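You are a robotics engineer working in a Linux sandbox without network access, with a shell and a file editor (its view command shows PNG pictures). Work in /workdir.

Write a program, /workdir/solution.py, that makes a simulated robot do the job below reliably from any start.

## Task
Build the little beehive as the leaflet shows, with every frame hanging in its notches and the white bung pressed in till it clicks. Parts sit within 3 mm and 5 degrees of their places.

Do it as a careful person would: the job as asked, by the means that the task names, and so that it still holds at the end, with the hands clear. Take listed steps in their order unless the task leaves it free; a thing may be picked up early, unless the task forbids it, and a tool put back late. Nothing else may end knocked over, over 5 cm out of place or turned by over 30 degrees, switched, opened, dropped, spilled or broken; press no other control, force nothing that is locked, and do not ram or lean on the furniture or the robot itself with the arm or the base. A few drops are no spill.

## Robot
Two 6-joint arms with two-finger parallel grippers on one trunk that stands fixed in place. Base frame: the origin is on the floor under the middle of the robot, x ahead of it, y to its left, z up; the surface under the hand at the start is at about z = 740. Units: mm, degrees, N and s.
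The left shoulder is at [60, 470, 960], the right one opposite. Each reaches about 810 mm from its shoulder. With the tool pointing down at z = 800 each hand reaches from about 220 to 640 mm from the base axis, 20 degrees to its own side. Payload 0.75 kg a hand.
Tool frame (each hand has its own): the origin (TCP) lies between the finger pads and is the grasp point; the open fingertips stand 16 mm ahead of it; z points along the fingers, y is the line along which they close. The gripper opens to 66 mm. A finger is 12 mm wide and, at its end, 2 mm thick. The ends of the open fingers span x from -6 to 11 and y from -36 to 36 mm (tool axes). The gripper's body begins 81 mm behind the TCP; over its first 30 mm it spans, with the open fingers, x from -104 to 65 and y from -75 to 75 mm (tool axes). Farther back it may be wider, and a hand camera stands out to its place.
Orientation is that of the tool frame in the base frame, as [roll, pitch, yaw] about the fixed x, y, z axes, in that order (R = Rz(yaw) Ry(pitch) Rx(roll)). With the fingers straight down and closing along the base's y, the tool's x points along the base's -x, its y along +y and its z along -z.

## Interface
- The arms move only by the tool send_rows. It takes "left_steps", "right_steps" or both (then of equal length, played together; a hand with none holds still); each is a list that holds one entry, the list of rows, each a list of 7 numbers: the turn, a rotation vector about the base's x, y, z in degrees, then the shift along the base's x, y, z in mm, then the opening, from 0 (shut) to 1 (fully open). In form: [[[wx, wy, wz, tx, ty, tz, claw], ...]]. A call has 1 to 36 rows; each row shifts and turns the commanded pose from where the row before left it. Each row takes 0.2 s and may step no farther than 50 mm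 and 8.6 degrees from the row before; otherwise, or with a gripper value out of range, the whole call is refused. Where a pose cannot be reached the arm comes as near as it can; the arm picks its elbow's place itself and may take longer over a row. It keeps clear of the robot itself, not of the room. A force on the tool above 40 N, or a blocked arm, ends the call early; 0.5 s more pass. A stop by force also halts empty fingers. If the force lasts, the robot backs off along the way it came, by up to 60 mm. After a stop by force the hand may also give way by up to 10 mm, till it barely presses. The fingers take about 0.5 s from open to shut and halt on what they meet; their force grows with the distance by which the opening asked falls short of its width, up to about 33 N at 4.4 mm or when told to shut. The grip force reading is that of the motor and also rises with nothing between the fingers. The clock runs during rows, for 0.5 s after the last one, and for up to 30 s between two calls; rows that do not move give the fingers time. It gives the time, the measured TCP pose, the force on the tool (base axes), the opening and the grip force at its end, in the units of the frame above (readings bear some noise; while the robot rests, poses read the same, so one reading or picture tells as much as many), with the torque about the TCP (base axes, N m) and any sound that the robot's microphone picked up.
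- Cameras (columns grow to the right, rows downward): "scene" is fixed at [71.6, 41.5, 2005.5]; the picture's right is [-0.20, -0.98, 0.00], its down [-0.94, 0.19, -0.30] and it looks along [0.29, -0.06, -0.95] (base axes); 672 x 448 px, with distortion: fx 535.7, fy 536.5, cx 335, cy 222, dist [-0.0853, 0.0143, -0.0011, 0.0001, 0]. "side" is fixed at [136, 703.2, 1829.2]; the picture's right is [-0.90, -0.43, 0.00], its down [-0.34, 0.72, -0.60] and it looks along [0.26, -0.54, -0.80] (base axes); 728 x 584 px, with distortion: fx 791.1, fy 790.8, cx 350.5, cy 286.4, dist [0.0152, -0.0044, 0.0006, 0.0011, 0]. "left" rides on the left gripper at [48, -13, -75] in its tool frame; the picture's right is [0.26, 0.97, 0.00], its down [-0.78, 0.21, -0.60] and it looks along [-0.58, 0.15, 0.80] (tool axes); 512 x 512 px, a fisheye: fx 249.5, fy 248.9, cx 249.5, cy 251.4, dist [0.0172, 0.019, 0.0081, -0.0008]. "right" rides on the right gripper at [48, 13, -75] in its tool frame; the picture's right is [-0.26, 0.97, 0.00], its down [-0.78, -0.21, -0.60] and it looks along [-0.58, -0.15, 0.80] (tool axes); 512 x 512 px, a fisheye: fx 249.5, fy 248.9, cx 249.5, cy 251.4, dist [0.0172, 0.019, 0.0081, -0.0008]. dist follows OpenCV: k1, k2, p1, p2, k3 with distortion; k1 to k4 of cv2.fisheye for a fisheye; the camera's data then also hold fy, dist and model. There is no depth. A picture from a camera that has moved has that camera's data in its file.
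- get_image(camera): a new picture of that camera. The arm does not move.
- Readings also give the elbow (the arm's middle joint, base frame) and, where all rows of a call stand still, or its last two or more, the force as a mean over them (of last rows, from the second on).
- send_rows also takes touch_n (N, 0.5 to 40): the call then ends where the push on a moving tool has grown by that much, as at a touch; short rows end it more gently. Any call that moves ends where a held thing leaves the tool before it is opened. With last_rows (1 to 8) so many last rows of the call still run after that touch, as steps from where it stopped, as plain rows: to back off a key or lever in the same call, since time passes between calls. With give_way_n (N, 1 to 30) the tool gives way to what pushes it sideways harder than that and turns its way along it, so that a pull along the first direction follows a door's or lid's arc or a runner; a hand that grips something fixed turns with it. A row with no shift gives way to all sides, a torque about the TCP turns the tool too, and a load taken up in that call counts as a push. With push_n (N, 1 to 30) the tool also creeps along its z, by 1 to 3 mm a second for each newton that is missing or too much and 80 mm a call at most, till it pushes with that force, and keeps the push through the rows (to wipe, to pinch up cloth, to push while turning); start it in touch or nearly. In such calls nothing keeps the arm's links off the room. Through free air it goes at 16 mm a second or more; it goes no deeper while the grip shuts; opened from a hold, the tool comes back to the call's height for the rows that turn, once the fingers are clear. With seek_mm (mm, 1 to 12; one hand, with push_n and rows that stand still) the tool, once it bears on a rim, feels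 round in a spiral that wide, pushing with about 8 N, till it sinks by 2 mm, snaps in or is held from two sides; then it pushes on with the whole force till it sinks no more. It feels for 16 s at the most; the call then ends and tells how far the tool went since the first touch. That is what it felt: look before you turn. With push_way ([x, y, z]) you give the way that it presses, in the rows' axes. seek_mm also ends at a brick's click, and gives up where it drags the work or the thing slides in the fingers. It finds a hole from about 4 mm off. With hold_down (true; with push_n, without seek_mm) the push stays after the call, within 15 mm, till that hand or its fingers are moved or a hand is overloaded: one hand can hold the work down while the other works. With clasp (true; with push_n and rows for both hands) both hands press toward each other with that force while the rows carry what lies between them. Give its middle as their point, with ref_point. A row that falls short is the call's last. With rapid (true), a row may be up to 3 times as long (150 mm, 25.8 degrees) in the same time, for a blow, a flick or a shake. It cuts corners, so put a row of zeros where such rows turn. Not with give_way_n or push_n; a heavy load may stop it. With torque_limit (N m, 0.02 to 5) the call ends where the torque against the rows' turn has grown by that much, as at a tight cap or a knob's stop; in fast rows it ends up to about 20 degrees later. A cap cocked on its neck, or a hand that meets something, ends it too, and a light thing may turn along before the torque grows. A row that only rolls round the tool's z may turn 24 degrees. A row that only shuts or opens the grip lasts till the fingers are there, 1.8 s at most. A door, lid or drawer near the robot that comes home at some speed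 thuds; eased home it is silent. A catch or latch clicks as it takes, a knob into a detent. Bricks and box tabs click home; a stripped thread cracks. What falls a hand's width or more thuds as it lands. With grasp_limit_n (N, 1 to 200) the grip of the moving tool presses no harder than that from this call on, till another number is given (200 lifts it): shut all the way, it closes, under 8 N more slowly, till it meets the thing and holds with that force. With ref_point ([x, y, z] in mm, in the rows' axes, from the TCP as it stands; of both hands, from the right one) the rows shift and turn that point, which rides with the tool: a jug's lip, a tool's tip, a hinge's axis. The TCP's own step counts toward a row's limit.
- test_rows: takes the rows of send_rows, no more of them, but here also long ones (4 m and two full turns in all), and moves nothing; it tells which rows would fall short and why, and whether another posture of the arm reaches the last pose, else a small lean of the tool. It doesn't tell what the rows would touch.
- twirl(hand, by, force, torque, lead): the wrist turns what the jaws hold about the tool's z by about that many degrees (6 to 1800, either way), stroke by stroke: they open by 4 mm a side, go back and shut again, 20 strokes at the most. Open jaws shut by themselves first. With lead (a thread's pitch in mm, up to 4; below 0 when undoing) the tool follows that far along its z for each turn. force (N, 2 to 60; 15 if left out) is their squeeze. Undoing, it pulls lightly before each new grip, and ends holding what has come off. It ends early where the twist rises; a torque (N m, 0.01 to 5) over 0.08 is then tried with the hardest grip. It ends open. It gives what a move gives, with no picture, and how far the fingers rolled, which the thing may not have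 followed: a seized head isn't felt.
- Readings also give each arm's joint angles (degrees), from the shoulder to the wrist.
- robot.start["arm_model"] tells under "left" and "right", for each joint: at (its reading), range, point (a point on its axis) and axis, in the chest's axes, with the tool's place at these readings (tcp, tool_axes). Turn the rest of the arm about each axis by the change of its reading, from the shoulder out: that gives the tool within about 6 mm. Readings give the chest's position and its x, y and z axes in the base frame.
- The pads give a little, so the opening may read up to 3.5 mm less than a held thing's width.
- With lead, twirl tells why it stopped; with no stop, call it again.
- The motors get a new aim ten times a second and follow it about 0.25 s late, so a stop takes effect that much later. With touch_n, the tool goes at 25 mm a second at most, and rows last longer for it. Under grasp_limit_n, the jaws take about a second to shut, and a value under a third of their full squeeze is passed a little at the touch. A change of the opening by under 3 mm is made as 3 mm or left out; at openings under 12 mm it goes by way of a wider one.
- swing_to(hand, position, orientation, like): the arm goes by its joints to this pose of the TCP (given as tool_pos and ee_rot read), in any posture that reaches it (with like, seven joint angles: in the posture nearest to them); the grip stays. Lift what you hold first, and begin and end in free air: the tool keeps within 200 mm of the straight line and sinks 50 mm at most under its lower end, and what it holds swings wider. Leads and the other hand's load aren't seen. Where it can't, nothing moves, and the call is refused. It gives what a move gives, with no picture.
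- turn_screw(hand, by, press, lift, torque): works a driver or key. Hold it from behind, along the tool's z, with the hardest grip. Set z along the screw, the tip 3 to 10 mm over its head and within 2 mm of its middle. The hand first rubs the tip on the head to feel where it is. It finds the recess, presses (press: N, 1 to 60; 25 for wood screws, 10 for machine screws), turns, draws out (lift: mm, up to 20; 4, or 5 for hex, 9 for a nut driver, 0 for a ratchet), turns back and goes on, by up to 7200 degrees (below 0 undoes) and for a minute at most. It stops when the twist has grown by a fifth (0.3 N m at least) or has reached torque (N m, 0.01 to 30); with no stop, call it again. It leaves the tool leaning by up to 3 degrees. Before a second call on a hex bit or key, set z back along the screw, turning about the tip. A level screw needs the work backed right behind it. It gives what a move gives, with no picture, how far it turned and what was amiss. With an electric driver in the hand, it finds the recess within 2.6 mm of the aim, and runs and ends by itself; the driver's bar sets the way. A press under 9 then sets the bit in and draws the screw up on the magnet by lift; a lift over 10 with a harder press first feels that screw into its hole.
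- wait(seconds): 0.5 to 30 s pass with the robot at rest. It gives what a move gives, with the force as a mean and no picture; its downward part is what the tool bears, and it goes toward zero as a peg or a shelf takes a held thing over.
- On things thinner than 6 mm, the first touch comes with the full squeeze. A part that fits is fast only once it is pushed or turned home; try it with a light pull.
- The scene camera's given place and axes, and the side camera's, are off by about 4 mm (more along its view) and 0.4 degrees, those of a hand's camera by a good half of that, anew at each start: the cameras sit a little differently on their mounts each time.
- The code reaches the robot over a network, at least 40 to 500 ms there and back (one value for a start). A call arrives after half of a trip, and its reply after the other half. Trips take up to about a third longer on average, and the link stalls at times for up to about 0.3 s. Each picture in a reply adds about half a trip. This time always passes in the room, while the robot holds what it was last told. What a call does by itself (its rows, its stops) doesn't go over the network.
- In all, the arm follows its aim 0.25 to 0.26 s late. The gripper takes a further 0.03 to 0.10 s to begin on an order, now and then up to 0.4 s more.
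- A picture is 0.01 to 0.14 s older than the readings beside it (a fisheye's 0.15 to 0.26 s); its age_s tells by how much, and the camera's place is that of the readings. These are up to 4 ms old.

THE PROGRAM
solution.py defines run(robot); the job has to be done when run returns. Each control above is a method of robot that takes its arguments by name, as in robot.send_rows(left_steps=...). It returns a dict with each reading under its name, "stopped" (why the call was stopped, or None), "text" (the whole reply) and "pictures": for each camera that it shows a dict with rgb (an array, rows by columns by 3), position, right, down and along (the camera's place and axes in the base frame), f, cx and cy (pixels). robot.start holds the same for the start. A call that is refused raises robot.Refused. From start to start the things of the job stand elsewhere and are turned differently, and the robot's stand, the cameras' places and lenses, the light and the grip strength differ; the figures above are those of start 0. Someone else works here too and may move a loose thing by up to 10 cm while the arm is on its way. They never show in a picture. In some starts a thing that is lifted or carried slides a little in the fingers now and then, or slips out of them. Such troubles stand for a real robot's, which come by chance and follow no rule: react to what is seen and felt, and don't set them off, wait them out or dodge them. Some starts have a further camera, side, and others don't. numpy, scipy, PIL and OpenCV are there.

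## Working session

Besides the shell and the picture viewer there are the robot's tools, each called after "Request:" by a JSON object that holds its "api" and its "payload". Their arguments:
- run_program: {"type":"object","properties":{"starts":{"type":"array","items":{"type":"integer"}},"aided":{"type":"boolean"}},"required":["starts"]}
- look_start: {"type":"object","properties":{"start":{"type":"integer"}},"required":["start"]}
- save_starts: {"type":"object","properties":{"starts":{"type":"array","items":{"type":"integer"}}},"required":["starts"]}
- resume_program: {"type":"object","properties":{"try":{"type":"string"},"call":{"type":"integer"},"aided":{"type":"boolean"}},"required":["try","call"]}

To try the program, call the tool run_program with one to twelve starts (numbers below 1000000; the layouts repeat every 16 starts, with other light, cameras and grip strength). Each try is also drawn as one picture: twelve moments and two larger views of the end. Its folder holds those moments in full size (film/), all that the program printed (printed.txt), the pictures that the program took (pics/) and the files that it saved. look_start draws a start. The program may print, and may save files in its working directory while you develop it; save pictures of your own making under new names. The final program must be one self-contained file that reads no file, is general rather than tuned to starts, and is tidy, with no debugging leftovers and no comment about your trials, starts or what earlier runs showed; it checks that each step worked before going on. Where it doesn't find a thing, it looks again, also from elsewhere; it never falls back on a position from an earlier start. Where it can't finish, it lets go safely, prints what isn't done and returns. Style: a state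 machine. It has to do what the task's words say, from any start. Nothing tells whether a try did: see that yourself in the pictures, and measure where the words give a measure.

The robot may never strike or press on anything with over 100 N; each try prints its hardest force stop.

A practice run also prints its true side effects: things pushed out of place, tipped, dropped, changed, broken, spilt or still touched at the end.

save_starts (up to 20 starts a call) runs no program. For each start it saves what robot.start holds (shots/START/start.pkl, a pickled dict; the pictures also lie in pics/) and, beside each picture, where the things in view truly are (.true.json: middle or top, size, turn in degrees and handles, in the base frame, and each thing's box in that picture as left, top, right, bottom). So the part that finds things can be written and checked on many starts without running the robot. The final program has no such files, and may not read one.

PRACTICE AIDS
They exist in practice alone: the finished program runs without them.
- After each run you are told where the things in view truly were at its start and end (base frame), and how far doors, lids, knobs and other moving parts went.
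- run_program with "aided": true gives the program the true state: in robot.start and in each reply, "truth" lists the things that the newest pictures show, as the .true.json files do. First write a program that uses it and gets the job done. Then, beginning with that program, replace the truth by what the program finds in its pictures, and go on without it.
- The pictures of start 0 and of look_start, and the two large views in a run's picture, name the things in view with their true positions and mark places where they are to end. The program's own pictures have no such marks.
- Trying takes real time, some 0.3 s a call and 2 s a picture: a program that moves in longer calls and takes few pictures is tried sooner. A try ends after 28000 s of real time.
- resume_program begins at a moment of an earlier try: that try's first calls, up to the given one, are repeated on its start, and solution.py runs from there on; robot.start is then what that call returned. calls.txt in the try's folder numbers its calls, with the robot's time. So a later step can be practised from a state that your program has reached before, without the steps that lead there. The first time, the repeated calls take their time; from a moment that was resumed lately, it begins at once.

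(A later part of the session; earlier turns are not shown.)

```bash
cd /workdir/dev; cat lg; cat gl; cat q1.py; cat ed.py; cat sim.py | head -120; ls ../runs/028_start183 | tr '\n' ' '
```

```text
#!/usr/bin/env python3
# lg run [from to [all]] : summary, or the lines of a range
import sys,re,glob
for d in sorted(glob.glob(f'/workdir/runs/{sys.argv[1]}')):
    L=[re.sub(r' +',' ',l.rstrip()).replace('[ ','[') for l in open(d+'/log.txt')]
    if len(sys.argv)>2:
        for l in L:
            m=re.match(r'(\d+) t\d+ (.*)',l)
            if m and int(sys.argv[2])<=int(m[1])<=int(sys.argv[3]) and (len(sys.argv)>4 or 'look' not in l) and "{'stops so" not in l: print(m[1],re.sub(r'(?<![\d])0\.','.',m[2]).replace('steer ','').replace('miss ','')[:170])
        continue
    o=d.split('/')[-1]+':';z=None;c=0
    for l in L:
        w=l.split()
        if len(w)<3 or not w[0].isdigit():
            if 'Error' in l and 'enough' not in l: o+=' !!'+l
            continue
        if w[2]=='steer': c+=1
        elif w[2] in('==','TROUBLE','CHECK','BADFIND','END'):
            if c: o+=f'x{c}';c=0
            if w[2]=='==' and w[3]=='take': o+=f' {w[0]}:{w[4][:3]}'+('L' if 'left' in w else 'R')+w[w.index('tilt')+1]+('' if w[w.index('lean')+1]=='0' else '/')
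            elif w[2]=='==' and w[3] in('slide_hive','set_aside','draw_near','finish','put_back'): o+=f' {w[0]}:{w[3].upper()[:7]}'
            elif w[2]=='TROUBLE': o+=f' <{w[0]} '+' '.join(w[4:]).replace('stopped: stopped in row','').replace('the ','')[:52]+'>'
            elif w[2]=='BADFIND': o+=f' {w[0]}BADFIND:{w[3]}'
            elif w[2]=='END': o+=f' END {w[0]} {w[1]} cpu{float(w[4]):.0f}'
    print(o)
#!/bin/bash
r=$(ls /workdir/runs | tail -1); grep -E "== [a-z]+ |steer|CHECK|TROUBLE|Error" /workdir/runs/$r/log.txt | sed 's/hand \[[^]]*\]//; s/  */ /g; s/ steer//' | cut -c1-110 | head -${1:-30}
from sn import *
for d,n,tag in [(a.split('/')[0],int(a[-4:]),a.split('/')[1][:-4]) for a in sys.argv[1:]]:
    J=job(d,n,tag);arm=J.way.arm;print(d,n,J.part.kind,'hand',tw(inverse(PAD)@J.part.local@J.way.grip.tool@PAD))
    for s,T in J.stations():
        q=arm.posture(J.base_pose()@T@inverse(J.part.local));q0=arm.posture(J.base_pose()@T@J.way.grip.tool)
        w=lambda G:norm(apply(J.base_pose()@T@G,(0,0,-HAND))-arm.shoulder.pose[:3,3])
        print('  ',s.height,q.round(),'%.2f %.0f'%(strain(q),w(inverse(J.part.local))),'| nominal %.2f %.0f'%(strain(q0),w(J.way.grip.tool)))
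import glob
def sub(a,b):
    fs=[f for f in glob.glob('/workdir/src/*.py')+['/workdir/dev/tail.py'] if a in open(f).read()]
    assert len(fs)==1,(a,fs);s=open(fs[0]).read();assert s.count(a)==1,(a,s.count(a));open(fs[0],'w').write(s.replace(a,b))
def cut(a,b,new):
    fs=[f for f in glob.glob('/workdir/src/*.py')+['/workdir/dev/tail.py'] if a in open(f).read()]
    assert len(fs)==1,(a,fs);s=open(fs[0]).read();assert s.count(a)==1,(a,s.count(a));i=s.index(a);j=s.index(b,i+1) if b else len(s);open(fs[0],'w').write(s[:i]+new+s[j:])
"""kinematic dry run of the whole job: sim.py layouts..."""
import sys,os,pickle,time,multiprocessing as mp,traceback
sys.path[:0]=['/workdir','/workdir/dev'];os.makedirs('/tmp/sim',exist_ok=True);os.chdir('/workdir/dev')
import fit0
os.chdir('/tmp/sim')
import solution as S
from solution import *
os.chdir('/workdir/dev')
KIND={'side':'side wall','end':'end wall','entrance':'entrance wall','crown':'crown board'}
LEAF=[(741,-156,-8),(742,10,-4),(721,-3,4),(683,-54,9),(699,-123,-7),(718,-39,-1),(712,110,2),(804,-63,1),(732,-91,2),(749,89,9),(752,87,-6),(727,-57,16),(742,-120,12),(692,-24,1),(722,-50,1),(761,17,-2)]
def seg(a,b,n=8): return np.linspace(a,b,n)
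class Fake:
    class Refused(Exception): pass
    def __init__(s,n): s.start=pickle.load(open(f'../shots/{n%32}/start.pkl','rb'));s.r={k:v for k,v in s.start.items() if k!='pictures'};s.r['stopped']=None;s.r['text']='';s.C={};s.q={};s.n=0;s.t=0;s.truth=None;s.hits={}
    def out(s,h):
        T=pose(SHOULDER[h])@links(s.q[h])[-1];s.r[h+'_tool_pos']=T[:3,3];s.r[h+'_ee_rot']=Rotation.from_matrix(T[:3,:3]).as_euler('xyz',degrees=True);s.n+=1;return dict(s.r)
    def swing_to(s,hand,position,orientation,like):
        s.C[hand]=pose(position,Rotation.from_euler('xyz',orientation,degrees=True).as_rotvec(degrees=True));s.q[hand]=joints_for(inverse(pose(SHOULDER[hand]))@s.C[hand]);return s.out(hand)
    def send_rows(s,**kw):
        h='left' if 'left_steps' in kw else 'right';J=s.J;arm=[a for a in J.arms if a.side==h][0];rows=kw[h+'_steps'][0]
        B=J.besides(arm.tool);o=J.other(arm);OL=[pose(SHOULDER[o.side])@L for L in links(s.q[o.side])]
        for row in rows:
            p=s.C[h][:3,3]+row[3:6];s.C[h]=pose(turn=row[:3])@s.C[h];s.C[h][:3,3]=p;s.t+=.2
            od=joints_for(inverse(pose(SHOULDER[h]))@s.C[h]);dn,up=arm.leads(s.q[h])-arm.learnt-arm.drift;s.q[h]=np.clip(s.q[h],od-up,od-dn)
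            L=[pose(SHOULDER[h])@L for L in links(s.q[h])];P=apply(L[-1],hand_skin(round(max(arm.opening,arm.width))))
            hit=lambda k,c:s.hits.__setitem__(k,min(s.hits.get(k,99),round(c)))
            if clearance(P,placed(B),0)<-1:
                for b in B:
                    c=clearance(P,placed([b]),0)
                    if c<-1: hit(f'{s.state}:{J.part and J.part.kind}:hand-{b.kind}',c)
            d=norm(np.vstack([seg(L[2][:3,3],L[3][:3,3]),seg(L[3][:3,3],L[5][:3,3])[:5]])[:,None]-np.vstack([seg(OL[2][:3,3],OL[3][:3,3]),seg(OL[3][:3,3],OL[5][:3,3])[:5]]),axis=2).min()
            if d<130: hit(f'{s.state}:arms',d-130)
            c=clearance(P,[(shape_of('hand'),OL[-1])],15)
            if c<15: hit(f'{s.state}:{J.part and J.part.kind}:hands',c)
        w=rows[-1][6]*66;s.r[h+'_gripper_width']=w if w>0 else s.held;s.t+=.7
        s.r['heard']='snap' if s.state=='insert' else ''
        return s.out(h)
class Dry(Job):
    def picture(s,name):
        s.robot.pics+=1
        if s.resume==s.survey: return Picture(s.robot.start['pictures'][name],s.cameras[name])
    def match(s,p):
        for b in s.bodies: b.shown,b.match=100,.9
    def look(s,eyes,*a): s.robot.pics+=len(eyes);s.match(0);eyes[0].calibrated=True
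    def find(s,p,roots,within=0): s.match(0);return roots
    def shut_on(s,arm,body,grip): s.robot.held=grip.width-.5;Job.shut_on(s,arm,body,grip)
    def press(s): s.robot.held=0;return Job.press(s)
def job(n):
    t0=time.process_time();R=Fake(n);R.pics=0;S.REC[0]=R;S.LOG=open(f'/tmp/sim/{n}.txt','w');S.NTR[0]=0;J=R.J=Dry(R);out=[]
    for a in J.arms: a.camera.checked=True
    W=[(KIND.get(k,k),T) for k,T in fit0.world(fit0.truth(n%32))]
    for b in J.bodies:
        b.found=True
        if b.kind=='leaflet': b.local=at(*LEAF[n%16][:2],0,LEAF[n%16][2])@rest_pose(b)
        elif not b.parent: b.local=[T for k,T in W if k==b.kind][0]
    rng=np.random.default_rng(n)
    if n>=32:
        for i in range(1000):
            b=J.body(rng.choice(MOVE));T=at(*rng.uniform(-100,100,2)*.8)@b.pose@at(yaw=rng.uniform(-25,25));known=cv2.convexHull(np.vstack([outline(*t) for t in placed(J.besides())]))[:,0]
            if norm((T-b.pose)[:2,3])>50 and TableMap(placed(J.besides(b)),known).room(np.array([[*apply(T,b.shape.bounds.mean(0))[:2],yaw_of(T)]]),np.ptp(b.shape.bounds,axis=0)[:2]/2)[0]>12: out.append(f'[{b.kind} {(T-b.pose)[:2,3]}]');b.local=T;break
    def st(J,state):
        R.state=k=state.__name__;dev_state(J,state)
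        if k=='take': out.append('%s%s%.0f%s%s'%(J.part.kind[:3],J.way.arm.side[0].upper(),np.degrees(np.arccos(-J.way.grip.tool[2,2])),'/%d'%J.way.lean if J.way.lean else '','v%d'%J.way.slide if J.way.slide else ''))
        if k in('set_aside','draw_near'): out.append(k.upper())
        if k=='slide_hive': out.append('(%.0f,%.0f,%.0f)'%tuple(J.routes[0][-1]-J.routes[0][0]))
    def tr(J,t): out.append(f'<{R.state}: {t}>');dev_trouble(J,t)
    S.dev_match=lambda *a:0;S.dev_state=st;S.dev_trouble=tr;S.print=lambda *a,**k:print(*a,**k) if k else 0
    try: J.run()
    except RuntimeError: pass
    except Exception: out.append(traceback.format_exc()[-350:])
    return f"{n}: {len(J.fitted)} done t{R.t:.0f} cpu{time.process_time()-t0:.0f} "+' '.join(o for o in out if os.environ.get('V') or o[0] in '<[SD')+(f'\n     HITS {R.hits}' if R.hits else '')
MOVE=os.environ.get('MOVE','floor,feeder,bung,crown board,roof').split(',')
if __name__=='__main__':
    for r in mp.Pool(2).imap(job,[int(a) for a in sys.argv[1:]]): print(r,flush=True)
calibrate0004.pkl calls.txt carry0059.pkl carry0110.pkl carry0151.pkl carry0180.pkl carry0190.pkl carry0200.pkl carry0210.pkl carry0220.pkl carry0230.pkl carry0240.pkl carry0250.pkl carry0260.pkl carry0270.pkl check0092.pkl choose0018.pkl choose0047.pkl choose0095.pkl film.png finish0280.pkl insert0065.pkl insert0116.pkl insert0156.pkl insert0185.pkl insert0195.pkl insert0205.pkl insert0215.pkl insert0225.pkl insert0235.pkl insert0245.pkl insert0255.pkl insert0265.pkl insert0275.pkl log.txt m0003.pkl m0004.pkl m0006.pkl m0008.pkl m0009.pkl m0011.pkl m0013.pkl m0014.pkl m0016.pkl m0018.pkl m0019.pkl m0022.pkl m0028.pkl m0032.pkl m0034.pkl m0036.pkl m0038.pkl m0040.pkl m0042.pkl m0047.pkl m0048.pkl m0050.pkl m0055.pkl m0058.pkl m0060.pkl m0064.pkl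 m0065.pkl m0067.pkl m0068.pkl m0070.pkl m0071.pkl m0073.pkl m0074.pkl m0076.pkl m0077.pkl m0079.pkl m0080.pkl m0082.pkl m0083.pkl m0085.pkl m0086.pkl m0088.pkl m0089.pkl m0094.pkl m0095.pkl m0096.pkl m0098.pkl m0105.pkl m0108.pkl m0111.pkl m0115.pkl m0116.pkl m0121.pkl m0122.pkl m0124.pkl m0125.pkl m0130.pkl m0131.pkl m0133.pkl m0134.pkl m0136.pkl m0137.pkl m0139.pkl m0140.pkl m0142.pkl m0143.pkl m0145.pkl m0146.pkl m0152.pkl m0155.pkl m0156.pkl m0160.pkl m0161.pkl m0164.pkl m0165.pkl m0168.pkl m0169.pkl m0171.pkl m0172.pkl m0174.pkl m0175.pkl m0181.pkl m0184.pkl m0185.pkl m0191.pkl m0194.pkl m0195.pkl m0201.pkl m0204.pkl m0205.pkl m0211.pkl m0214.pkl m0215.pkl m0221.pkl m0224.pkl m0225.pkl m0231.pkl m0234.pkl m0235.pkl m0241.pkl m0244.pkl m0245.pkl m0251.pkl m0254.pkl m0255.pkl m0261.pkl m0264.pkl m0265.pkl m0271.pkl m0274.pkl m0275.pkl printed.txt put_back0180.pkl recover0146.pkl recover0175.pkl recover0185.pkl recover0195.pkl recover0205.pkl recover0215.pkl recover0225.pkl recover0235.pkl recover0245.pkl recover0255.pkl recover0265.pkl recover0275.pkl release0089.pkl slide_hive0019.pkl solution.py survey0000.pkl take0048.pkl take0096.pkl 
```

```bash
cd /workdir/runs/028_start183; grep -v '  look' log.txt | sed -n 1,90p | cut -c1-190
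```

```text
0 t0 == survey None 
4 t5 == calibrate None 
18 t47 == choose None 
19 t47 plan 83 [ 596.1 -105.6 -164.3] sid->(546,-106,-59) end->(576,-76,-164) ent->(566,-66,1) gat->(586,-116,-37) fee->(576,-76,-157)
19 t47 == slide_hive side wall 
32 t92   slide miss [ 1.6  4.2 -1.0] grip [-0.1 -0.2 -1.2  0.2  0.0  0.3] w 23.8 F [13.5  7.0  2.8] agree 0.81
34 t98   slide miss [ 1.8  2.0 -1.9] grip [-0.1  0.2 -0.6 -0.4  0.1  1.6] w 23.8 F [-10.8  -4.1  -0.8] agree 0.82
36 t103   slide miss [10.6 10.8 -6.3] grip [-0.2 -0.1  0.2  0.1 -0.1  7.1] w 25.2 F [-9.8 -5.2 -0.2] agree 0.82
38 t107   slide miss [-1.6 -6.0  3.3] grip [-0.1 -0.4  0.7  0.1 -0.1  4.4] w 24.6 F [19.7  6.2 -1.7] agree 0.75
40 t110   slide miss [-2.3 -6.7  3.2] grip [-0.1  0.4 -0.9 -0.4 -0.1  1.7] w 24.1 F [-15.6  -9.5  -1.9] agree 0.7
42 t112   slide miss [-3.7 -6.9  2.8] grip [ 0.0  0.5 -0.1 -0.1 -0.1  0.2] w 23.8 F [ 5.6 -0.4 -4.3] agree 0.73
47 t120 == choose side wall 
48 t120 plan 50 [ 537.7 -106.7  -56.4] end->(478,-77,34) ent->(458,-47,-11) exc->(468,-77,11)
48 t120 == take side wall left grip [-69.8   0.0  89.2] tilt 50 lean 0 slide 40.0 cost 2.6
59 t146 == carry side wall 
65 t165 == insert side wall 
68 t168   steer z140 miss [ 0.2 -0.1 -2.2 -0.1  0.2  0.0] hand [-0.7 -0.0  0.1] Fz -1.6 T-B [-0.7  0.7  0.2] tilt 3
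71 t171   steer z127 miss [-0.0 -0.0  0.9 -0.2  0.1 -0.0] hand [-0.7  0.1  0.1] Fz -2.0 T-B [-1.2  0.2 -0.3] tilt 3
74 t174   steer z125 miss [ 0.3 -0.2  0.3 -0.2  0.6  0.0] hand [-0.6 -0.1 -0.1] Fz -1.2 T-B [-1.6  0.6 -0.7] tilt 2
77 t177   steer z112 miss [ 1.0 -0.5  2.9  0.2 -0.3 -0.1] hand [-0.7 -0.2 -0.2] Fz 0.4 T-B [-0.2 -0.4 -0.9] tilt 2
80 t180   steer z112 miss [ 0.4 -0.6 -0.2 -0.0 -0.3 -0.0] hand [-0.9 -0.4 -0.0] Fz 2.3 T-B [-0.5  0.0 -1.8] tilt 2
83 t183   steer z88 miss [-0.6  0.0 -3.8 -0.1  0.2  0.1] hand [-0.6  0.2  0.2] Fz -0.7 T-B [ 0.7  0.2 -0.2] tilt 0
86 t187   steer z45 miss [-0.2 -0.4 -1.3  0.1  0.1 -0.0] hand [-0.6  0.1  0.0] Fz 3.3 T-B [-0.1 -0.1 -0.7] tilt 1
89 t190   steer z40 miss [-0.8  0.5  0.1  0.5  0.1  0.1] hand [-0.7  0.4  0.3] Fz 3.2 T-B [ 0.4 -0.6 -0.1] tilt 0
89 t190 == release side wall 
92 t196 == check side wall 
95 t198 CHECK side wall [ 0.5  0.3  0.0  0.5 -0.2 -0.4] T-B [ 0.8 -0.1 -0.0] tilt 0
95 t198 == choose side wall 
96 t198 plan 46 [ 537.9 -106.1  -56.1] end->(478,-76,34) ent->(468,-56,-11) exc->(458,-76,11)
96 t198 == take side wall left grip [-54.8   0.0  89.2] tilt 50 lean 13 slide 30.0 cost 4.9
110 t229 == carry side wall 
116 t247 == insert side wall 
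122 t256   steer z140 miss [-0.8  0.5  3.3 -0.0 -0.2  0.1] hand [ 0.1 -0.3  3.9] Fz -0.1 T-B [ 0.1 -0.2  0.7] tilt 3
125 t258   steer z140 miss [-0.3 -0.1  1.2  0.3 -0.3 -0.3] hand [ 0.0 -0.3  4.1] Fz 1.0 T-B [ 0.1 -0.7 -0.1] tilt 3
131 t267   steer z127 miss [ 1.4  0.8  2.0  0.1 -0.5  0.2] hand [-0.0 -0.4  3.8] Fz 2.9 T-B [-0.1 -0.7 -0.3] tilt 3
134 t270   steer z127 miss [ 0.1  0.6  0.5  0.1 -0.1  0.2] hand [-0.0 -0.3  3.9] Fz -1.1 T-B [-0.4 -0.8  0.1] tilt 3
137 t273   steer z125 miss [-0.4 -0.1  0.7 -0.2 -0.2  0.0] hand [-0.1 -0.2  4.1] Fz -4.3 T-B [-0.2 -0.6 -0.1] tilt 3
140 t277   steer z112 miss [-2.6 -0.6  4.6  0.0  2.0 -0.2] hand [-0.2  0.1  6.8] Fz -3.8 T-B [-0.1 -0.2 -0.5] tilt 5
143 t280   steer z112 miss [ 0.9 -0.2 -4.9  0.0 -1.5  0.1] hand [-0.2  0.2  7.3] Fz -2.2 T-B [-1.0  0.0 -0.0] tilt 1
146 t283   steer z88 miss [ 0.2  0.3 -5.5 -0.0 -1.7  0.5] hand [0.1 0.3 7.4] Fz 2.9 T-B [-0.5 -0.3  0.6] tilt 2
146 t283 TROUBLE the left arm is at the end of its reach
146 t283 == recover side wall 
151 t294 == carry side wall 
156 t302 == insert side wall 
161 t309   steer z140 miss [ 0.2 -0.1 -0.8  0.1 -0.0 -0.2] hand [0.5 0.1 7.1] Fz 0.5 T-B [ 0.6 -0.6 -0.1] tilt 4
165 t314   steer z127 miss [ 0.0  0.3 -1.0  0.2  0.3 -0.1] hand [0.2 0.3 7.2] Fz 0.8 T-B [ 0.6  0.0 -0.4] tilt 4
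169 t318   steer z125 miss [-0.4 -0.3 -0.2  0.1  0.1 -0.1] hand [0.1 0.5 7.7] Fz 0.7 T-B [ 0.7  0.3 -0.2] tilt 3
172 t322   steer z112 miss [-0.4  0.1 -4.0 -0.0 -0.2  0.0] hand [0.1 0.4 7.1] Fz -4.4 T-B [ 0.2  0.0 -1.0] tilt 2
175 t326   steer z88 miss [-0.0 -0.1 -1.3  0.1  0.3 -0.1] hand [0.1 0.4 7.2] Fz 1.0 T-B [ 0.3 -0.0 -0.7] tilt 1
175 t326 TROUBLE the left arm is at the end of its reach
175 t326 == recover side wall 
180 t336 == carry side wall 
180 t336 == put_back side wall 
180 t336 == carry side wall 
185 t348 == insert side wall 
185 t348 TROUBLE the left arm is at the end of its reach
185 t348 == recover side wall 
190 t362 == carry side wall 
195 t368 == insert side wall 
195 t368 TROUBLE the left arm is at the end of its reach
195 t368 == recover side wall 
200 t382 == carry side wall 
205 t389 == insert side wall 
205 t389 TROUBLE the left arm is at the end of its reach
205 t389 == recover side wall 
210 t403 == carry side wall 
215 t409 == insert side wall 
215 t409 TROUBLE the left arm is at the end of its reach
215 t409 == recover side wall 
220 t423 == carry side wall 
225 t430 == insert side wall 
225 t430 TROUBLE the left arm is at the end of its reach
225 t430 == recover side wall 
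230 t443 == carry side wall 
235 t450 == insert side wall 
235 t450 TROUBLE the left arm is at the end of its reach
235 t450 == recover side wall 
240 t464 == carry side wall 
245 t470 == insert side wall 
245 t470 TROUBLE the left arm is at the end of its reach
245 t470 == recover side wall 
250 t484 == carry side wall 
255 t490 == insert side wall 
255 t490 TROUBLE the left arm is at the end of its reach
255 t490 == recover side wall 
260 t504 == carry side wall 
265 t510 == insert side wall 
265 t510 TROUBLE the left arm is at the end of its reach
265 t510 == recover side wall 
270 t524 == carry side wall 
```

```bash
cd /workdir/dev; export OMP_NUM_THREADS=1 OPENBLAS_NUM_THREADS=1; cat sn.py; python3 q1.py 028_start183/insert0116 028_start183/insert0156 028_start183/insert0185
```

```text
import sys,os,pickle,functools;sys.path[:0]=['/workdir','/workdir/dev'];os.makedirs('/tmp/rp',exist_ok=True);os.chdir('/tmp/rp')
import solution as S,rec,cv2,numpy as np
from solution import *
os.chdir('/workdir/dev');S.dev_match=S.dev_snap=lambda *a:0;S.dev_find=lambda r,x:x
class Up(pickle.Unpickler):
    def persistent_load(s,p): return {'class':lambda n:getattr(S,n),'shape':S.shape_of,'seat':S.LEAFLET.__getitem__,'robot':lambda _:None}[p[0]](p[1])
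def job(d,n,tag='m'): return Up(open(f'/workdir/runs/{d}/{tag}{n:04d}.pkl','rb')).load()
@functools.lru_cache(None)
def index(d):
    c=f'/workdir/runs/{d}/index.npy'
    if not os.path.exists(c): np.save(c,index0(d))
    return np.load(c)
def index0(d):
    f=open(f'/workdir/runs/{d}/rec.pkl','rb');o=[0]*int(open(f'/workdir/runs/{d}/log.txt').read(20).split()[0])
    while True:
        o.append(f.tell())
        try: pickle.load(f)
        except Exception: return o
def call(d,n): f=open(f'/workdir/runs/{d}/rec.pkl','rb');f.seek(index(d)[n]);return pickle.load(f)
def shot(d,n):
    J=job(d,n);_,kw,r=call(d,n);c=kw['camera'];P=Picture(r['pictures'][c],J.cameras[c])
    if hasattr(J,'mask_hands'): J.mask_hands(P)
    return J,P
def draw(J,P,box=None,w=700,kinds=None,h=None):
    E=Edges.of(P,J.besides());B=J.besides()
    if box is None:
        p=E.pixel[[B[i].kind in kinds for i in E.body]] if kinds else E.pixel;c=(p.min(0)+p.max(0))/2;r=np.ptp(p,axis=0).max()/2+12;box=(*(c-r),*(c+r))
    x0,y0,x1,y1=box;k=w/(x1-x0);im=np.uint8(np.clip(np.exp(P.logs)-25,0,255))[:,:,::-1].copy();im[cv2.morphologyEx(P.hidden,cv2.MORPH_GRADIENT,np.ones((2,2)))>0]=(120,120,0)
    im=cv2.warpAffine(im,np.array([[k,0,-k*x0],[0,k,-k*y0]]),(w,h or int(round(k*(y1-y0)))),flags=cv2.INTER_CUBIC)
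    for p,t in zip((E.pixel-(x0,y0))*k,E.along): cv2.line(im,np.int32((p-1.5*t)*16).tolist(),np.int32((p+1.5*t)*16).tolist(),(255,0,255) if k<2.5 else (255,255,0),1,cv2.LINE_AA,4)
    return im
def show(A,c=2):
    c=min(c,len(A));A=list(A)+[A[0]*0]*(-len(A)%c);cv2.imwrite('/workdir/dev/a.png',np.vstack([np.hstack(A[i:i+c]) for i in range(0,len(A),c)]))
def rep(J): return ' '.join(f'{b.kind[:3]}{b.match:.1f}/{b.shown:.0f}'.replace('0.','.') for b in J.besides() if b.shown)
028_start183 116 side wall hand [ 0.4 -0.1 -0.1  0.2  4.1 -0.3]
   140 [-54.0  47.0  45.0  -4.0  37.0  -0.0] 0.47 580 | nominal 0.75 592
   127.5 [-54.0  47.0  47.0  -4.0  35.0  -0.0] 0.41 577 | nominal 0.67 589
   125.5 [-54.0  48.0  45.0  -4.0  35.0  -0.0] 0.45 579 | nominal 0.72 591
   112 [-54.0  47.0  51.0  -4.0  29.0   0.0] 0.28 570 | nominal 0.50 582
   88 [-54.0  46.0  58.0  -5.0  21.0   1.0] 0.68 556 | nominal 0.31 567
   45 [-54.0  50.0  60.0  -6.0  15.0   2.0] 0.94 551 | nominal 0.59 561
   32.5 [-54.0  51.0  61.0  -7.0  14.0   3.0] 1.01 550 | nominal 0.66 560
028_start183 156 side wall hand [ 0.5 -0.0  0.0  0.3  7.1  0.1]
   140 [-54.0  44.0  51.0  -6.0  30.0   1.0] 0.28 570 | nominal 0.72 591
   127.5 [-54.0  45.0  53.0  -6.0  28.0   1.0] 0.31 567 | nominal 0.65 588
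   125.5 [-54.0  46.0  51.0  -6.0  29.0   1.0] 0.30 569 | nominal 0.70 590
   112 [-54.0  45.0  56.0  -6.0  23.0   2.0] 0.56 560 | nominal 0.47 580
   88 [-54.0  45.0  62.0  -9.0  15.0   5.0] 0.96 547 | nominal 0.32 565
   45 [-54.0  49.0  64.0 -12.0  10.0   8.0] 1.21 543 | nominal 0.60 560
   35.0 [-54.0  50.0  64.0 -13.0   8.0   9.0] 1.27 542 | nominal 0.66 559
028_start183 185 side wall hand [-1.2 -0.0  0.4  0.3  7.9  0.2]
   27.83704890211916 [ -2.0  78.0  11.0 -60.0  86.0  84.0] 2.22 620 | nominal 1.95 623
   16.83704890211916 [ -2.0  79.0  11.0 -60.0  85.0  85.0] 2.35 620 | nominal 2.08 623
   1.0 [ -2.0  80.0  11.0 -60.0  85.0  86.0] 2.53 620 | nominal 2.26 623
```

```bash
cd /workdir/dev; ./lg 028_start180 329 480 | cut -c1-140 | head -60; echo; ./lg 028_start206 413 520 | cut -c1-140 | head -40
```

```text
329 plan 1 [411.6 -26.5 -119.7]
329 == take feeder right grip [-15.5 -22.2 87.0] tilt 20 lean 0 slide .0 cost .2
346 == carry feeder
351 == insert feeder
355 z140 [.1 .6 -1.0 .3 .1 .1] hand [-.2 -1.7 .1] Fz -.8 T-B [.0 .4 -1.0] tilt 1
361 z106 [-.0 .8 -1.2 -.2 -.0 .0] hand [-.8 -.5 .5] Fz -2.1 T-B [-.7 -.6 .2] tilt 1
364 z70 [-.7 -.0 1.3 -.0 .3 -.1] hand [-.6 -.6 .5] Fz 1.2 T-B [-.5 -.5 -.3] tilt 1
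367 z11 [-.4 -.9 1.8 .6 -.1 .0] hand [.3 -2.3 -.2] Fz .2 T-B [-.3 1.0 -1.8] tilt 1
373 z11 [.8 .1 .2 -.6 -.4 .3] hand [.2 -2.2 -.2] Fz 1.0 T-B [.1 1.0 -1.2] tilt 1
376 z11 [.4 -.4 .2 -.8 -.3 .2] hand [.2 -2.4 .0] Fz 1.1 T-B [-.5 .8 -1.2] tilt 1
379 z-0 [-1.8 -1.7 2.0 -2.0 .3 .3] hand [-.4 -3.7 2.3] Fz 8.0 T-B [-.1 1.6 -1.9] tilt 1
384 z140 [-.2 2.3 .7 1.2 .3 -.2] hand [-.4 -2.2 1.0] Fz -1.7 T-B [-.4 .3 -.7] tilt 2
388 z140 [-.8 -.5 -.1 -.3 .3 .2] hand [-.4 -2.1 1.1] Fz -2.0 T-B [-.1 .6 -.9] tilt 0
392 z106 [.3 .1 .4 -.2 .1 -.2] hand [-.3 -1.7 1.2] Fz -3.3 T-B [-.2 .6 -.4] tilt 1
396 z70 [.8 .2 -2.0 -.1 -.6 .1] hand [-.2 -1.5 1.2] Fz .1 T-B [-.1 1.1 -.0] tilt 1
402 z11 [.0 -.4 -.2 .1 -.1 .1] hand [.1 -1.7 1.3] Fz -.1 T-B [.2 .6 -.8] tilt 1
405 z-0 [-1.2 -1.0 1.1 -.6 .1 .1] hand [.1 -1.9 1.9] Fz 3.1 T-B [-.1 1.1 -.0] tilt 1
408 z-0 [-2.1 -1.0 2.0 -.7 .3 -.1] hand [.2 -2.4 2.4] Fz .5 T-B [.1 1.9 .1] tilt 1
411 z-0 [-1.9 -1.4 1.1 -2.4 .6 .3] hand [-.5 -3.3 5.5] Fz 7.8 T-B [.1 2.4 -1.0] tilt 0
415 z140 [.1 2.3 1.3 1.7 .1 -.1] hand [-.3 -2.5 3.9] Fz -5.1 T-B [.3 1.3 -1.3] tilt 3
419 z140 [-.3 .3 .0 .0 .0 .1] hand [-.6 -2.3 3.6] Fz -.8 T-B [.4 .7 -1.0] tilt 1
425 z106 [-.1 .1 -.5 -.0 -.1 -.1] hand [-.4 -1.9 4.0] Fz 1.6 T-B [.2 .9 -.5] tilt 1
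428 z70 [-.8 1.0 -1.7 .2 .1 -.1] hand [-1.0 -.7 3.9] Fz .4 T-B [.0 .2 -.3] tilt 1
432 z11 [.4 .5 .7 .4 .1 -.1] hand [-.8 -1.0 3.4] Fz -.9 T-B [.1 -.8 -.7] tilt 1
435 z-0 [1.0 -2.3 1.4 -1.4 -.0 -.2] hand [-.7 -3.0 4.8] Fz 5.4 T-B [.3 1.2 -1.4] tilt 1
438 z-0 [-2.9 .6 2.8 .4 .4 .5] hand [-.8 -3.2 5.6] Fz 7.0 T-B [.7 1.2 -1.8] tilt 2
444 z140 [-.3 .5 -.1 -.0 .6 -.1] hand [-.8 -2.6 5.5] Fz 1.7 T-B [.5 .7 -.9] tilt 0
449 z106 [.2 .6 -1.6 -.0 .1 -.0] hand [-.9 -1.4 5.6] Fz -2.6 T-B [.4 .6 -.4] tilt 1
452 z70 [-.2 -.6 -.4 -.2 .1 .1] hand [-.9 -1.2 5.8] Fz -.5 T-B [.1 -.4 .4] tilt 1
458 z11 [-.5 1.6 1.0 .3 .4 .0] hand [-.8 -1.5 5.3] Fz -.8 T-B [.3 -.0 .0] tilt 1
464 z11 [-.6 -1.0 1.1 -.6 .2 .2] hand [-.6 -1.8 5.7] Fz .9 T-B [.1 .5 -.1] tilt 0
470 z11 [1.1 -1.0 .2 -.7 .1 -.0] hand [-.4 -2.1 6.1] Fz .1 T-B [.3 1.5 -.2] tilt 0
476 z11 [.6 1.4 1.1 .1 .2 -.1] hand [-.5 -2.3 5.6] Fz .5 T-B [.2 .5 -1.1] tilt 1
479 z-0 [-.1 -.8 1.5 -.7 .2 -.1] hand [-.4 -2.6 6.4] Fz .2 T-B [-.0 1.7 -.5] tilt 1

413 BADFIND block [.65, .39, .33, .37] [195.1 32.0 .0 .0 .0 10.0]
413 plan 3 [519.8 51.0 -102.6]
413 == take feeder right grip [-.1 .0 89.4] tilt 30 lean 0 slide 3.0 cost .5
424 == carry feeder
429 == insert feeder
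432 z140 [.3 -.0 -1.9 -.3 .1 -.2] hand [-1.1 -1.3 -.1] Fz 2.4 T-B [-.4 -.1 -1.1] tilt 0
438 z106 [-.2 -.2 -.1 -.0 .2 -.0] hand [-1.1 -.8 -.4] Fz -.1 T-B [.2 -.6 -.9] tilt 0
444 z70 [-.0 -.5 .3 .0 -.3 -.1] hand [-1.2 -.6 -.4] Fz .6 T-B [.6 -.7 -.3] tilt 1
450 z11 [-.5 1.3 1.4 -.2 .4 .0] hand [-.9 -.9 -.5] Fz .1 T-B [.0 -.2 -1.4] tilt 0
456 z11 [1.0 -.2 -.1 .1 -.3 -.1] hand [-.8 -1.2 -.5] Fz -1.5 T-B [-.5 -.5 -.9] tilt 1
462 z11 [1.3 .2 .1 .2 -.3 .1] hand [-.7 -1.4 -.5] Fz -1.3 T-B [-1.0 .1 -1.1] tilt 1
466 z11 [.4 -.1 1.0 .3 -.2 .1] hand [-.6 -1.5 -.5] Fz -.8 T-B [-1.1 .3 -1.0] tilt 1
469 z3 [-1.9 1.1 3.5 .0 .6 -.2] hand [-.5 -1.7 -.4] Fz .1 T-B [-1.6 -.6 -1.5] tilt 0
472 z3 [-2.2 1.8 3.0 .3 .8 -.5] hand [-.3 -1.9 -.3] Fz 5.9 T-B [-1.6 -.1 -1.0] tilt 1
475 z3 [-1.6 1.9 2.7 .6 1.2 -.7] hand [-.2 -2.0 -.3] Fz 8.6 T-B [-1.3 -.8 -.7] tilt 1
478 z3 [2.3 -1.5 -1.5 -.1 -1.2 .8] hand [-.3 -2.1 -.2] Fz 3.5 T-B [-1.9 -.6 -1.5] tilt 1
481 z140 [-1.9 -.4 -2.6 -.1 1.1 .1] hand [1.0 1.2 -1.4] Fz -1.9 T-B [-.8 -.0 -1.4] tilt 1
484 z140 [-.9 .2 .3 .2 .8 .2] hand [1.1 1.3 -1.5] Fz 2.0 T-B [-.6 -.1 -1.3] tilt 1
490 z106 [-1.7 .4 -.8 -.0 .5 -.2] hand [1.2 1.8 -1.8] Fz -.1 T-B [.1 .4 -1.2] tilt 0
493 z106 [.2 -.3 -2.1 -.1 .1 -.1] hand [1.2 2.1 -1.8] Fz .6 T-B [-.3 .4 -.9] tilt 1
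496 z70 [-.1 .6 -.8 .1 .1 .1] hand [1.1 2.2 -1.8] Fz .5 T-B [-.1 .3 -.2] tilt 1
502 z11 [.7 .1 -.1 -.2 .0 -.1] hand [1.3 1.8 -1.6] Fz 1.3 T-B [-.6 -.1 -.9] tilt 0
505 z3 [.9 .4 -.4 .1 -.3 -.3] hand [1.5 1.1 -1.1] Fz 1.7 T-B [-1.6 -.4 -1.6] tilt 0
508 z3 [1.0 -1.2 -.3 -.3 -.4 -.3] hand [1.4 1.2 -1.1] Fz -1.1 T-B [-1.4 .0 -1.7] tilt 0
511 z3 [-.4 1.6 1.6 .2 -.0 .1] hand [1.5 1.0 -1.0] Fz 1.5 T-B [-1.9 .3 -1.6] tilt 0
514 z3 [.6 .8 -.4 .0 -.2 -.1] hand [1.5 1.1 -.8] Fz -.8 T-B [-1.6 .2 -1.6] tilt 0
514 == release feeder
517 == check feeder
520 CHECK feeder [-.1 .5 1.4 -.8 .6 .1] T-B [-1.5 -.2 -1.4] tilt 0
520 == choose feeder
```

```bash
cd /workdir/dev; for s in 187 197 194; do echo == $s; a=$(grep -m1 '== insert crown' ../runs/028_start$s/log.txt | cut -d' ' -f1); ./lg 028_start$s $a $((a+45)) | cut -c1-130 | head -12; done; echo; for d in ../runs/028_*; do grep -A12 -m1 '== insert crown' <(grep -v '  look' $d/log.txt) | grep -m1 'z31' | sed 's/  */ /g' | cut -c1-140; done
```

```text
== 187
670 == insert crown board
673 z45 [1.2 .3 -1.1 .1 -.4 .1] hand [1.9 5.0 -1.7] Fz -3.2 T-B [-.3 -.3 -.9] tilt 0
679 z31 [.0 .7 -1.6 .0 -.0 -.0] hand [2.0 4.9 -1.7] Fz -3.8 T-B [-.6 -.5 -1.4] tilt 0
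682 z17 [-3.0 .8 3.8 .1 3.6 -.1] hand [1.8 5.4 -4.8] Fz 1.0 T-B [.3 -.4 -.8] tilt 4
685 z45 [.3 .2 1.7 .1 .2 -.0] hand [1.9 5.4 -4.9] Fz 1.1 T-B [-.4 -.8 -.7] tilt 0
688 z45 [-.1 -.1 -1.8 .1 .3 -.0] hand [2.0 5.3 -4.9] Fz -2.6 T-B [.1 -.6 -.2] tilt 0
692 z31 [-.2 .5 -.2 -.1 -.2 -.0] hand [2.0 5.2 -4.9] Fz .8 T-B [-.3 -.3 -.8] tilt 0
695 z17 [-1.6 .6 8.6 .2 1.3 .1] hand [2.0 5.3 -5.4] Fz -2.1 T-B [-.6 -.1 -.6] tilt 1
698 z17 [-2.0 -.1 -2.7 .0 7.0 .0] hand [2.0 5.5 -13.0] Fz 1.6 T-B [-.7 -.3 -.2] tilt 7
698 TROUBLE the right arm is at the end of its reach
698 == recover crown board
703 == carry crown board
== 197
725 == insert crown board
731 z45 [-.9 1.1 -.7 -.0 -.1 .2] hand [-.2 -1.3 .3] Fz -.5 T-B [-.5 .7 -.3] tilt 0
737 z31 [-.5 .4 -.4 -.1 .1 -.1] hand [-.3 -1.3 .3] Fz -1.6 T-B [-.6 .4 .4] tilt 0
740 z17 [-2.4 .8 .7 .1 4.8 .2] hand [.2 -1.5 -4.5] Fz 2.6 T-B [-.6 -.3 .3] tilt 5
746 z45 [-1.2 1.7 3.3 .0 -.1 -.1] hand [.3 -1.5 -4.8] Fz -2.6 T-B [-.5 1.0 -.3] tilt 0
752 z45 [-.3 .0 -.4 -.0 -.4 -.3] hand [.2 -1.4 -4.8] Fz -4.2 T-B [-.7 .8 -.6] tilt 0
758 z31 [1.3 2.2 -3.1 .1 -.4 -.1] hand [.3 -1.4 -4.8] Fz -4.0 T-B [-.7 .3 .1] tilt 0
764 z31 [-.6 -.4 .6 -.3 -.2 .3] hand [.2 -1.4 -4.8] Fz -1.1 T-B [-.1 .2 -.6] tilt 0
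769 z31 [-.4 -.3 .0 -.4 -.2 -.2] hand [.3 -1.4 -4.8] Fz -.7 T-B [-.2 .2 -.0] tilt 0
== 194
758 == insert crown board
762 z45 [-.9 -.3 -1.9 -.0 .2 -.1] hand [-.1 .1 .2] Fz -5.1 T-B [-.5 -.2 -.1] tilt 0
768 z31 [-1.3 -.5 -1.4 -.4 .2 -.0] hand [-.1 .2 .1] Fz -2.2 T-B [-.1 -.1 -.6] tilt 0
774 z31 [-.5 .0 -.1 -.0 .1 -.1] hand [-.1 .3 .1] Fz -1.7 T-B [.5 .2 -.9] tilt 0
777 z17 [1.6 1.0 3.4 -.1 -2.9 -.1] hand [-.0 .0 -2.4] Fz .6 T-B [.1 -.1 -.3] tilt 3
780 z45 [.5 .4 1.3 .1 -.1 .2] hand [.1 -.0 -2.4] Fz .2 T-B [-.5 -.2 -.3] tilt 0
784 z31 [.1 -.4 -.7 -.2 -.3 -.1] hand [.1 .2 -2.4] Fz -2.5 T-B [-.1 .6 -.3] tilt 0
787 z17 [.0 -.3 -.7 -.0 .0 -.0] hand [.1 .2 -2.4] Fz -.1 T-B [-.1 .5 -.3] tilt 0
790 z-0 [1.0 .3 1.8 -.2 -.3 -.2] hand [.0 .2 -2.4] Fz 1.3 T-B [-.1 -.5 -.8] tilt 1
793 z-0 [.5 .8 .3 .0 .1 .1] hand [.0 .1 -2.1] Fz 5.4 T-B [-.3 .4 -.3] tilt 0
793 == release crown board
796 == check crown board

744 t1635 steer z31 miss [ 0.1 0.3 0.3 0.2 -0.1 -0.0] hand [-0.2 -0.0 -0.0] Fz 0.8 T-B [ 0.0 0.6 -0.3] tilt 0
604 t963 steer z31 miss [-0.5 -0.1 0.5 0.1 0.3 -0.1] hand [-0.2 0.1 -0.1] Fz 1.4 T-B [ 0.5 -0.1 -0.5] tilt 0
662 t1040 steer z31 miss [-0.5 0.2 -1.3 0.0 0.0 0.2] hand [-0.3 -0.3 0.1] Fz 0.0 T-B [-0.2 -0.6 -0.7] tilt 0
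768 t1322 steer z31 miss [-0.5 0.2 0.2 0.3 0.1 -0.1] hand [-1.0 -0.6 0.1] Fz -0.7 T-B [-0.5 -0.1 -0.2] tilt 0
847 t1302 steer z31 miss [ 0.0 -0.5 1.3 0.1 0.0 0.1] hand [-0.6 -0.3 0.3] Fz -0.7 T-B [ 0.6 0.5 -0.3] tilt 0
683 t1027 steer z31 miss [ 1.0 0.1 -0.6 0.0 -0.6 -0.1] hand [ 1.0 -0.3 0.1] Fz -4.5 T-B [-0.3 -0.5 -0.4] tilt 1
679 t1200 steer z31 miss [ 0.0 0.7 -1.6 0.0 -0.0 -0.0] hand [ 2.0 4.9 -1.7] Fz -3.8 T-B [-0.6 -0.5 -1.4] tilt 0
757 t1298 steer z31 miss [-0.0 0.2 -2.0 -0.0 0.2 -0.1] hand [ 0.2 0.1 -0.2] Fz -1.2 T-B [ 0.2 -0.6 -0.0] tilt 0
768 t1476 steer z31 miss [-1.3 -0.5 -1.4 -0.4 0.2 -0.0] hand [-0.1 0.2 0.1] Fz -2.2 T-B [-0.1 -0.1 -0.6] tilt 0
737 t1388 steer z31 miss [-0.5 0.4 -0.4 -0.1 0.1 -0.1] hand [-0.3 -1.3 0.3] Fz -1.6 T-B [-0.6 0.4 0.4] tilt 0
750 t1396 steer z31 miss [-0.3 0.2 -0.7 0.0 0.0 0.0] hand [-0.2 -0.4 0.3] Fz -0.4 T-B [-0.3 -0.1 -0.3] tilt 0
```

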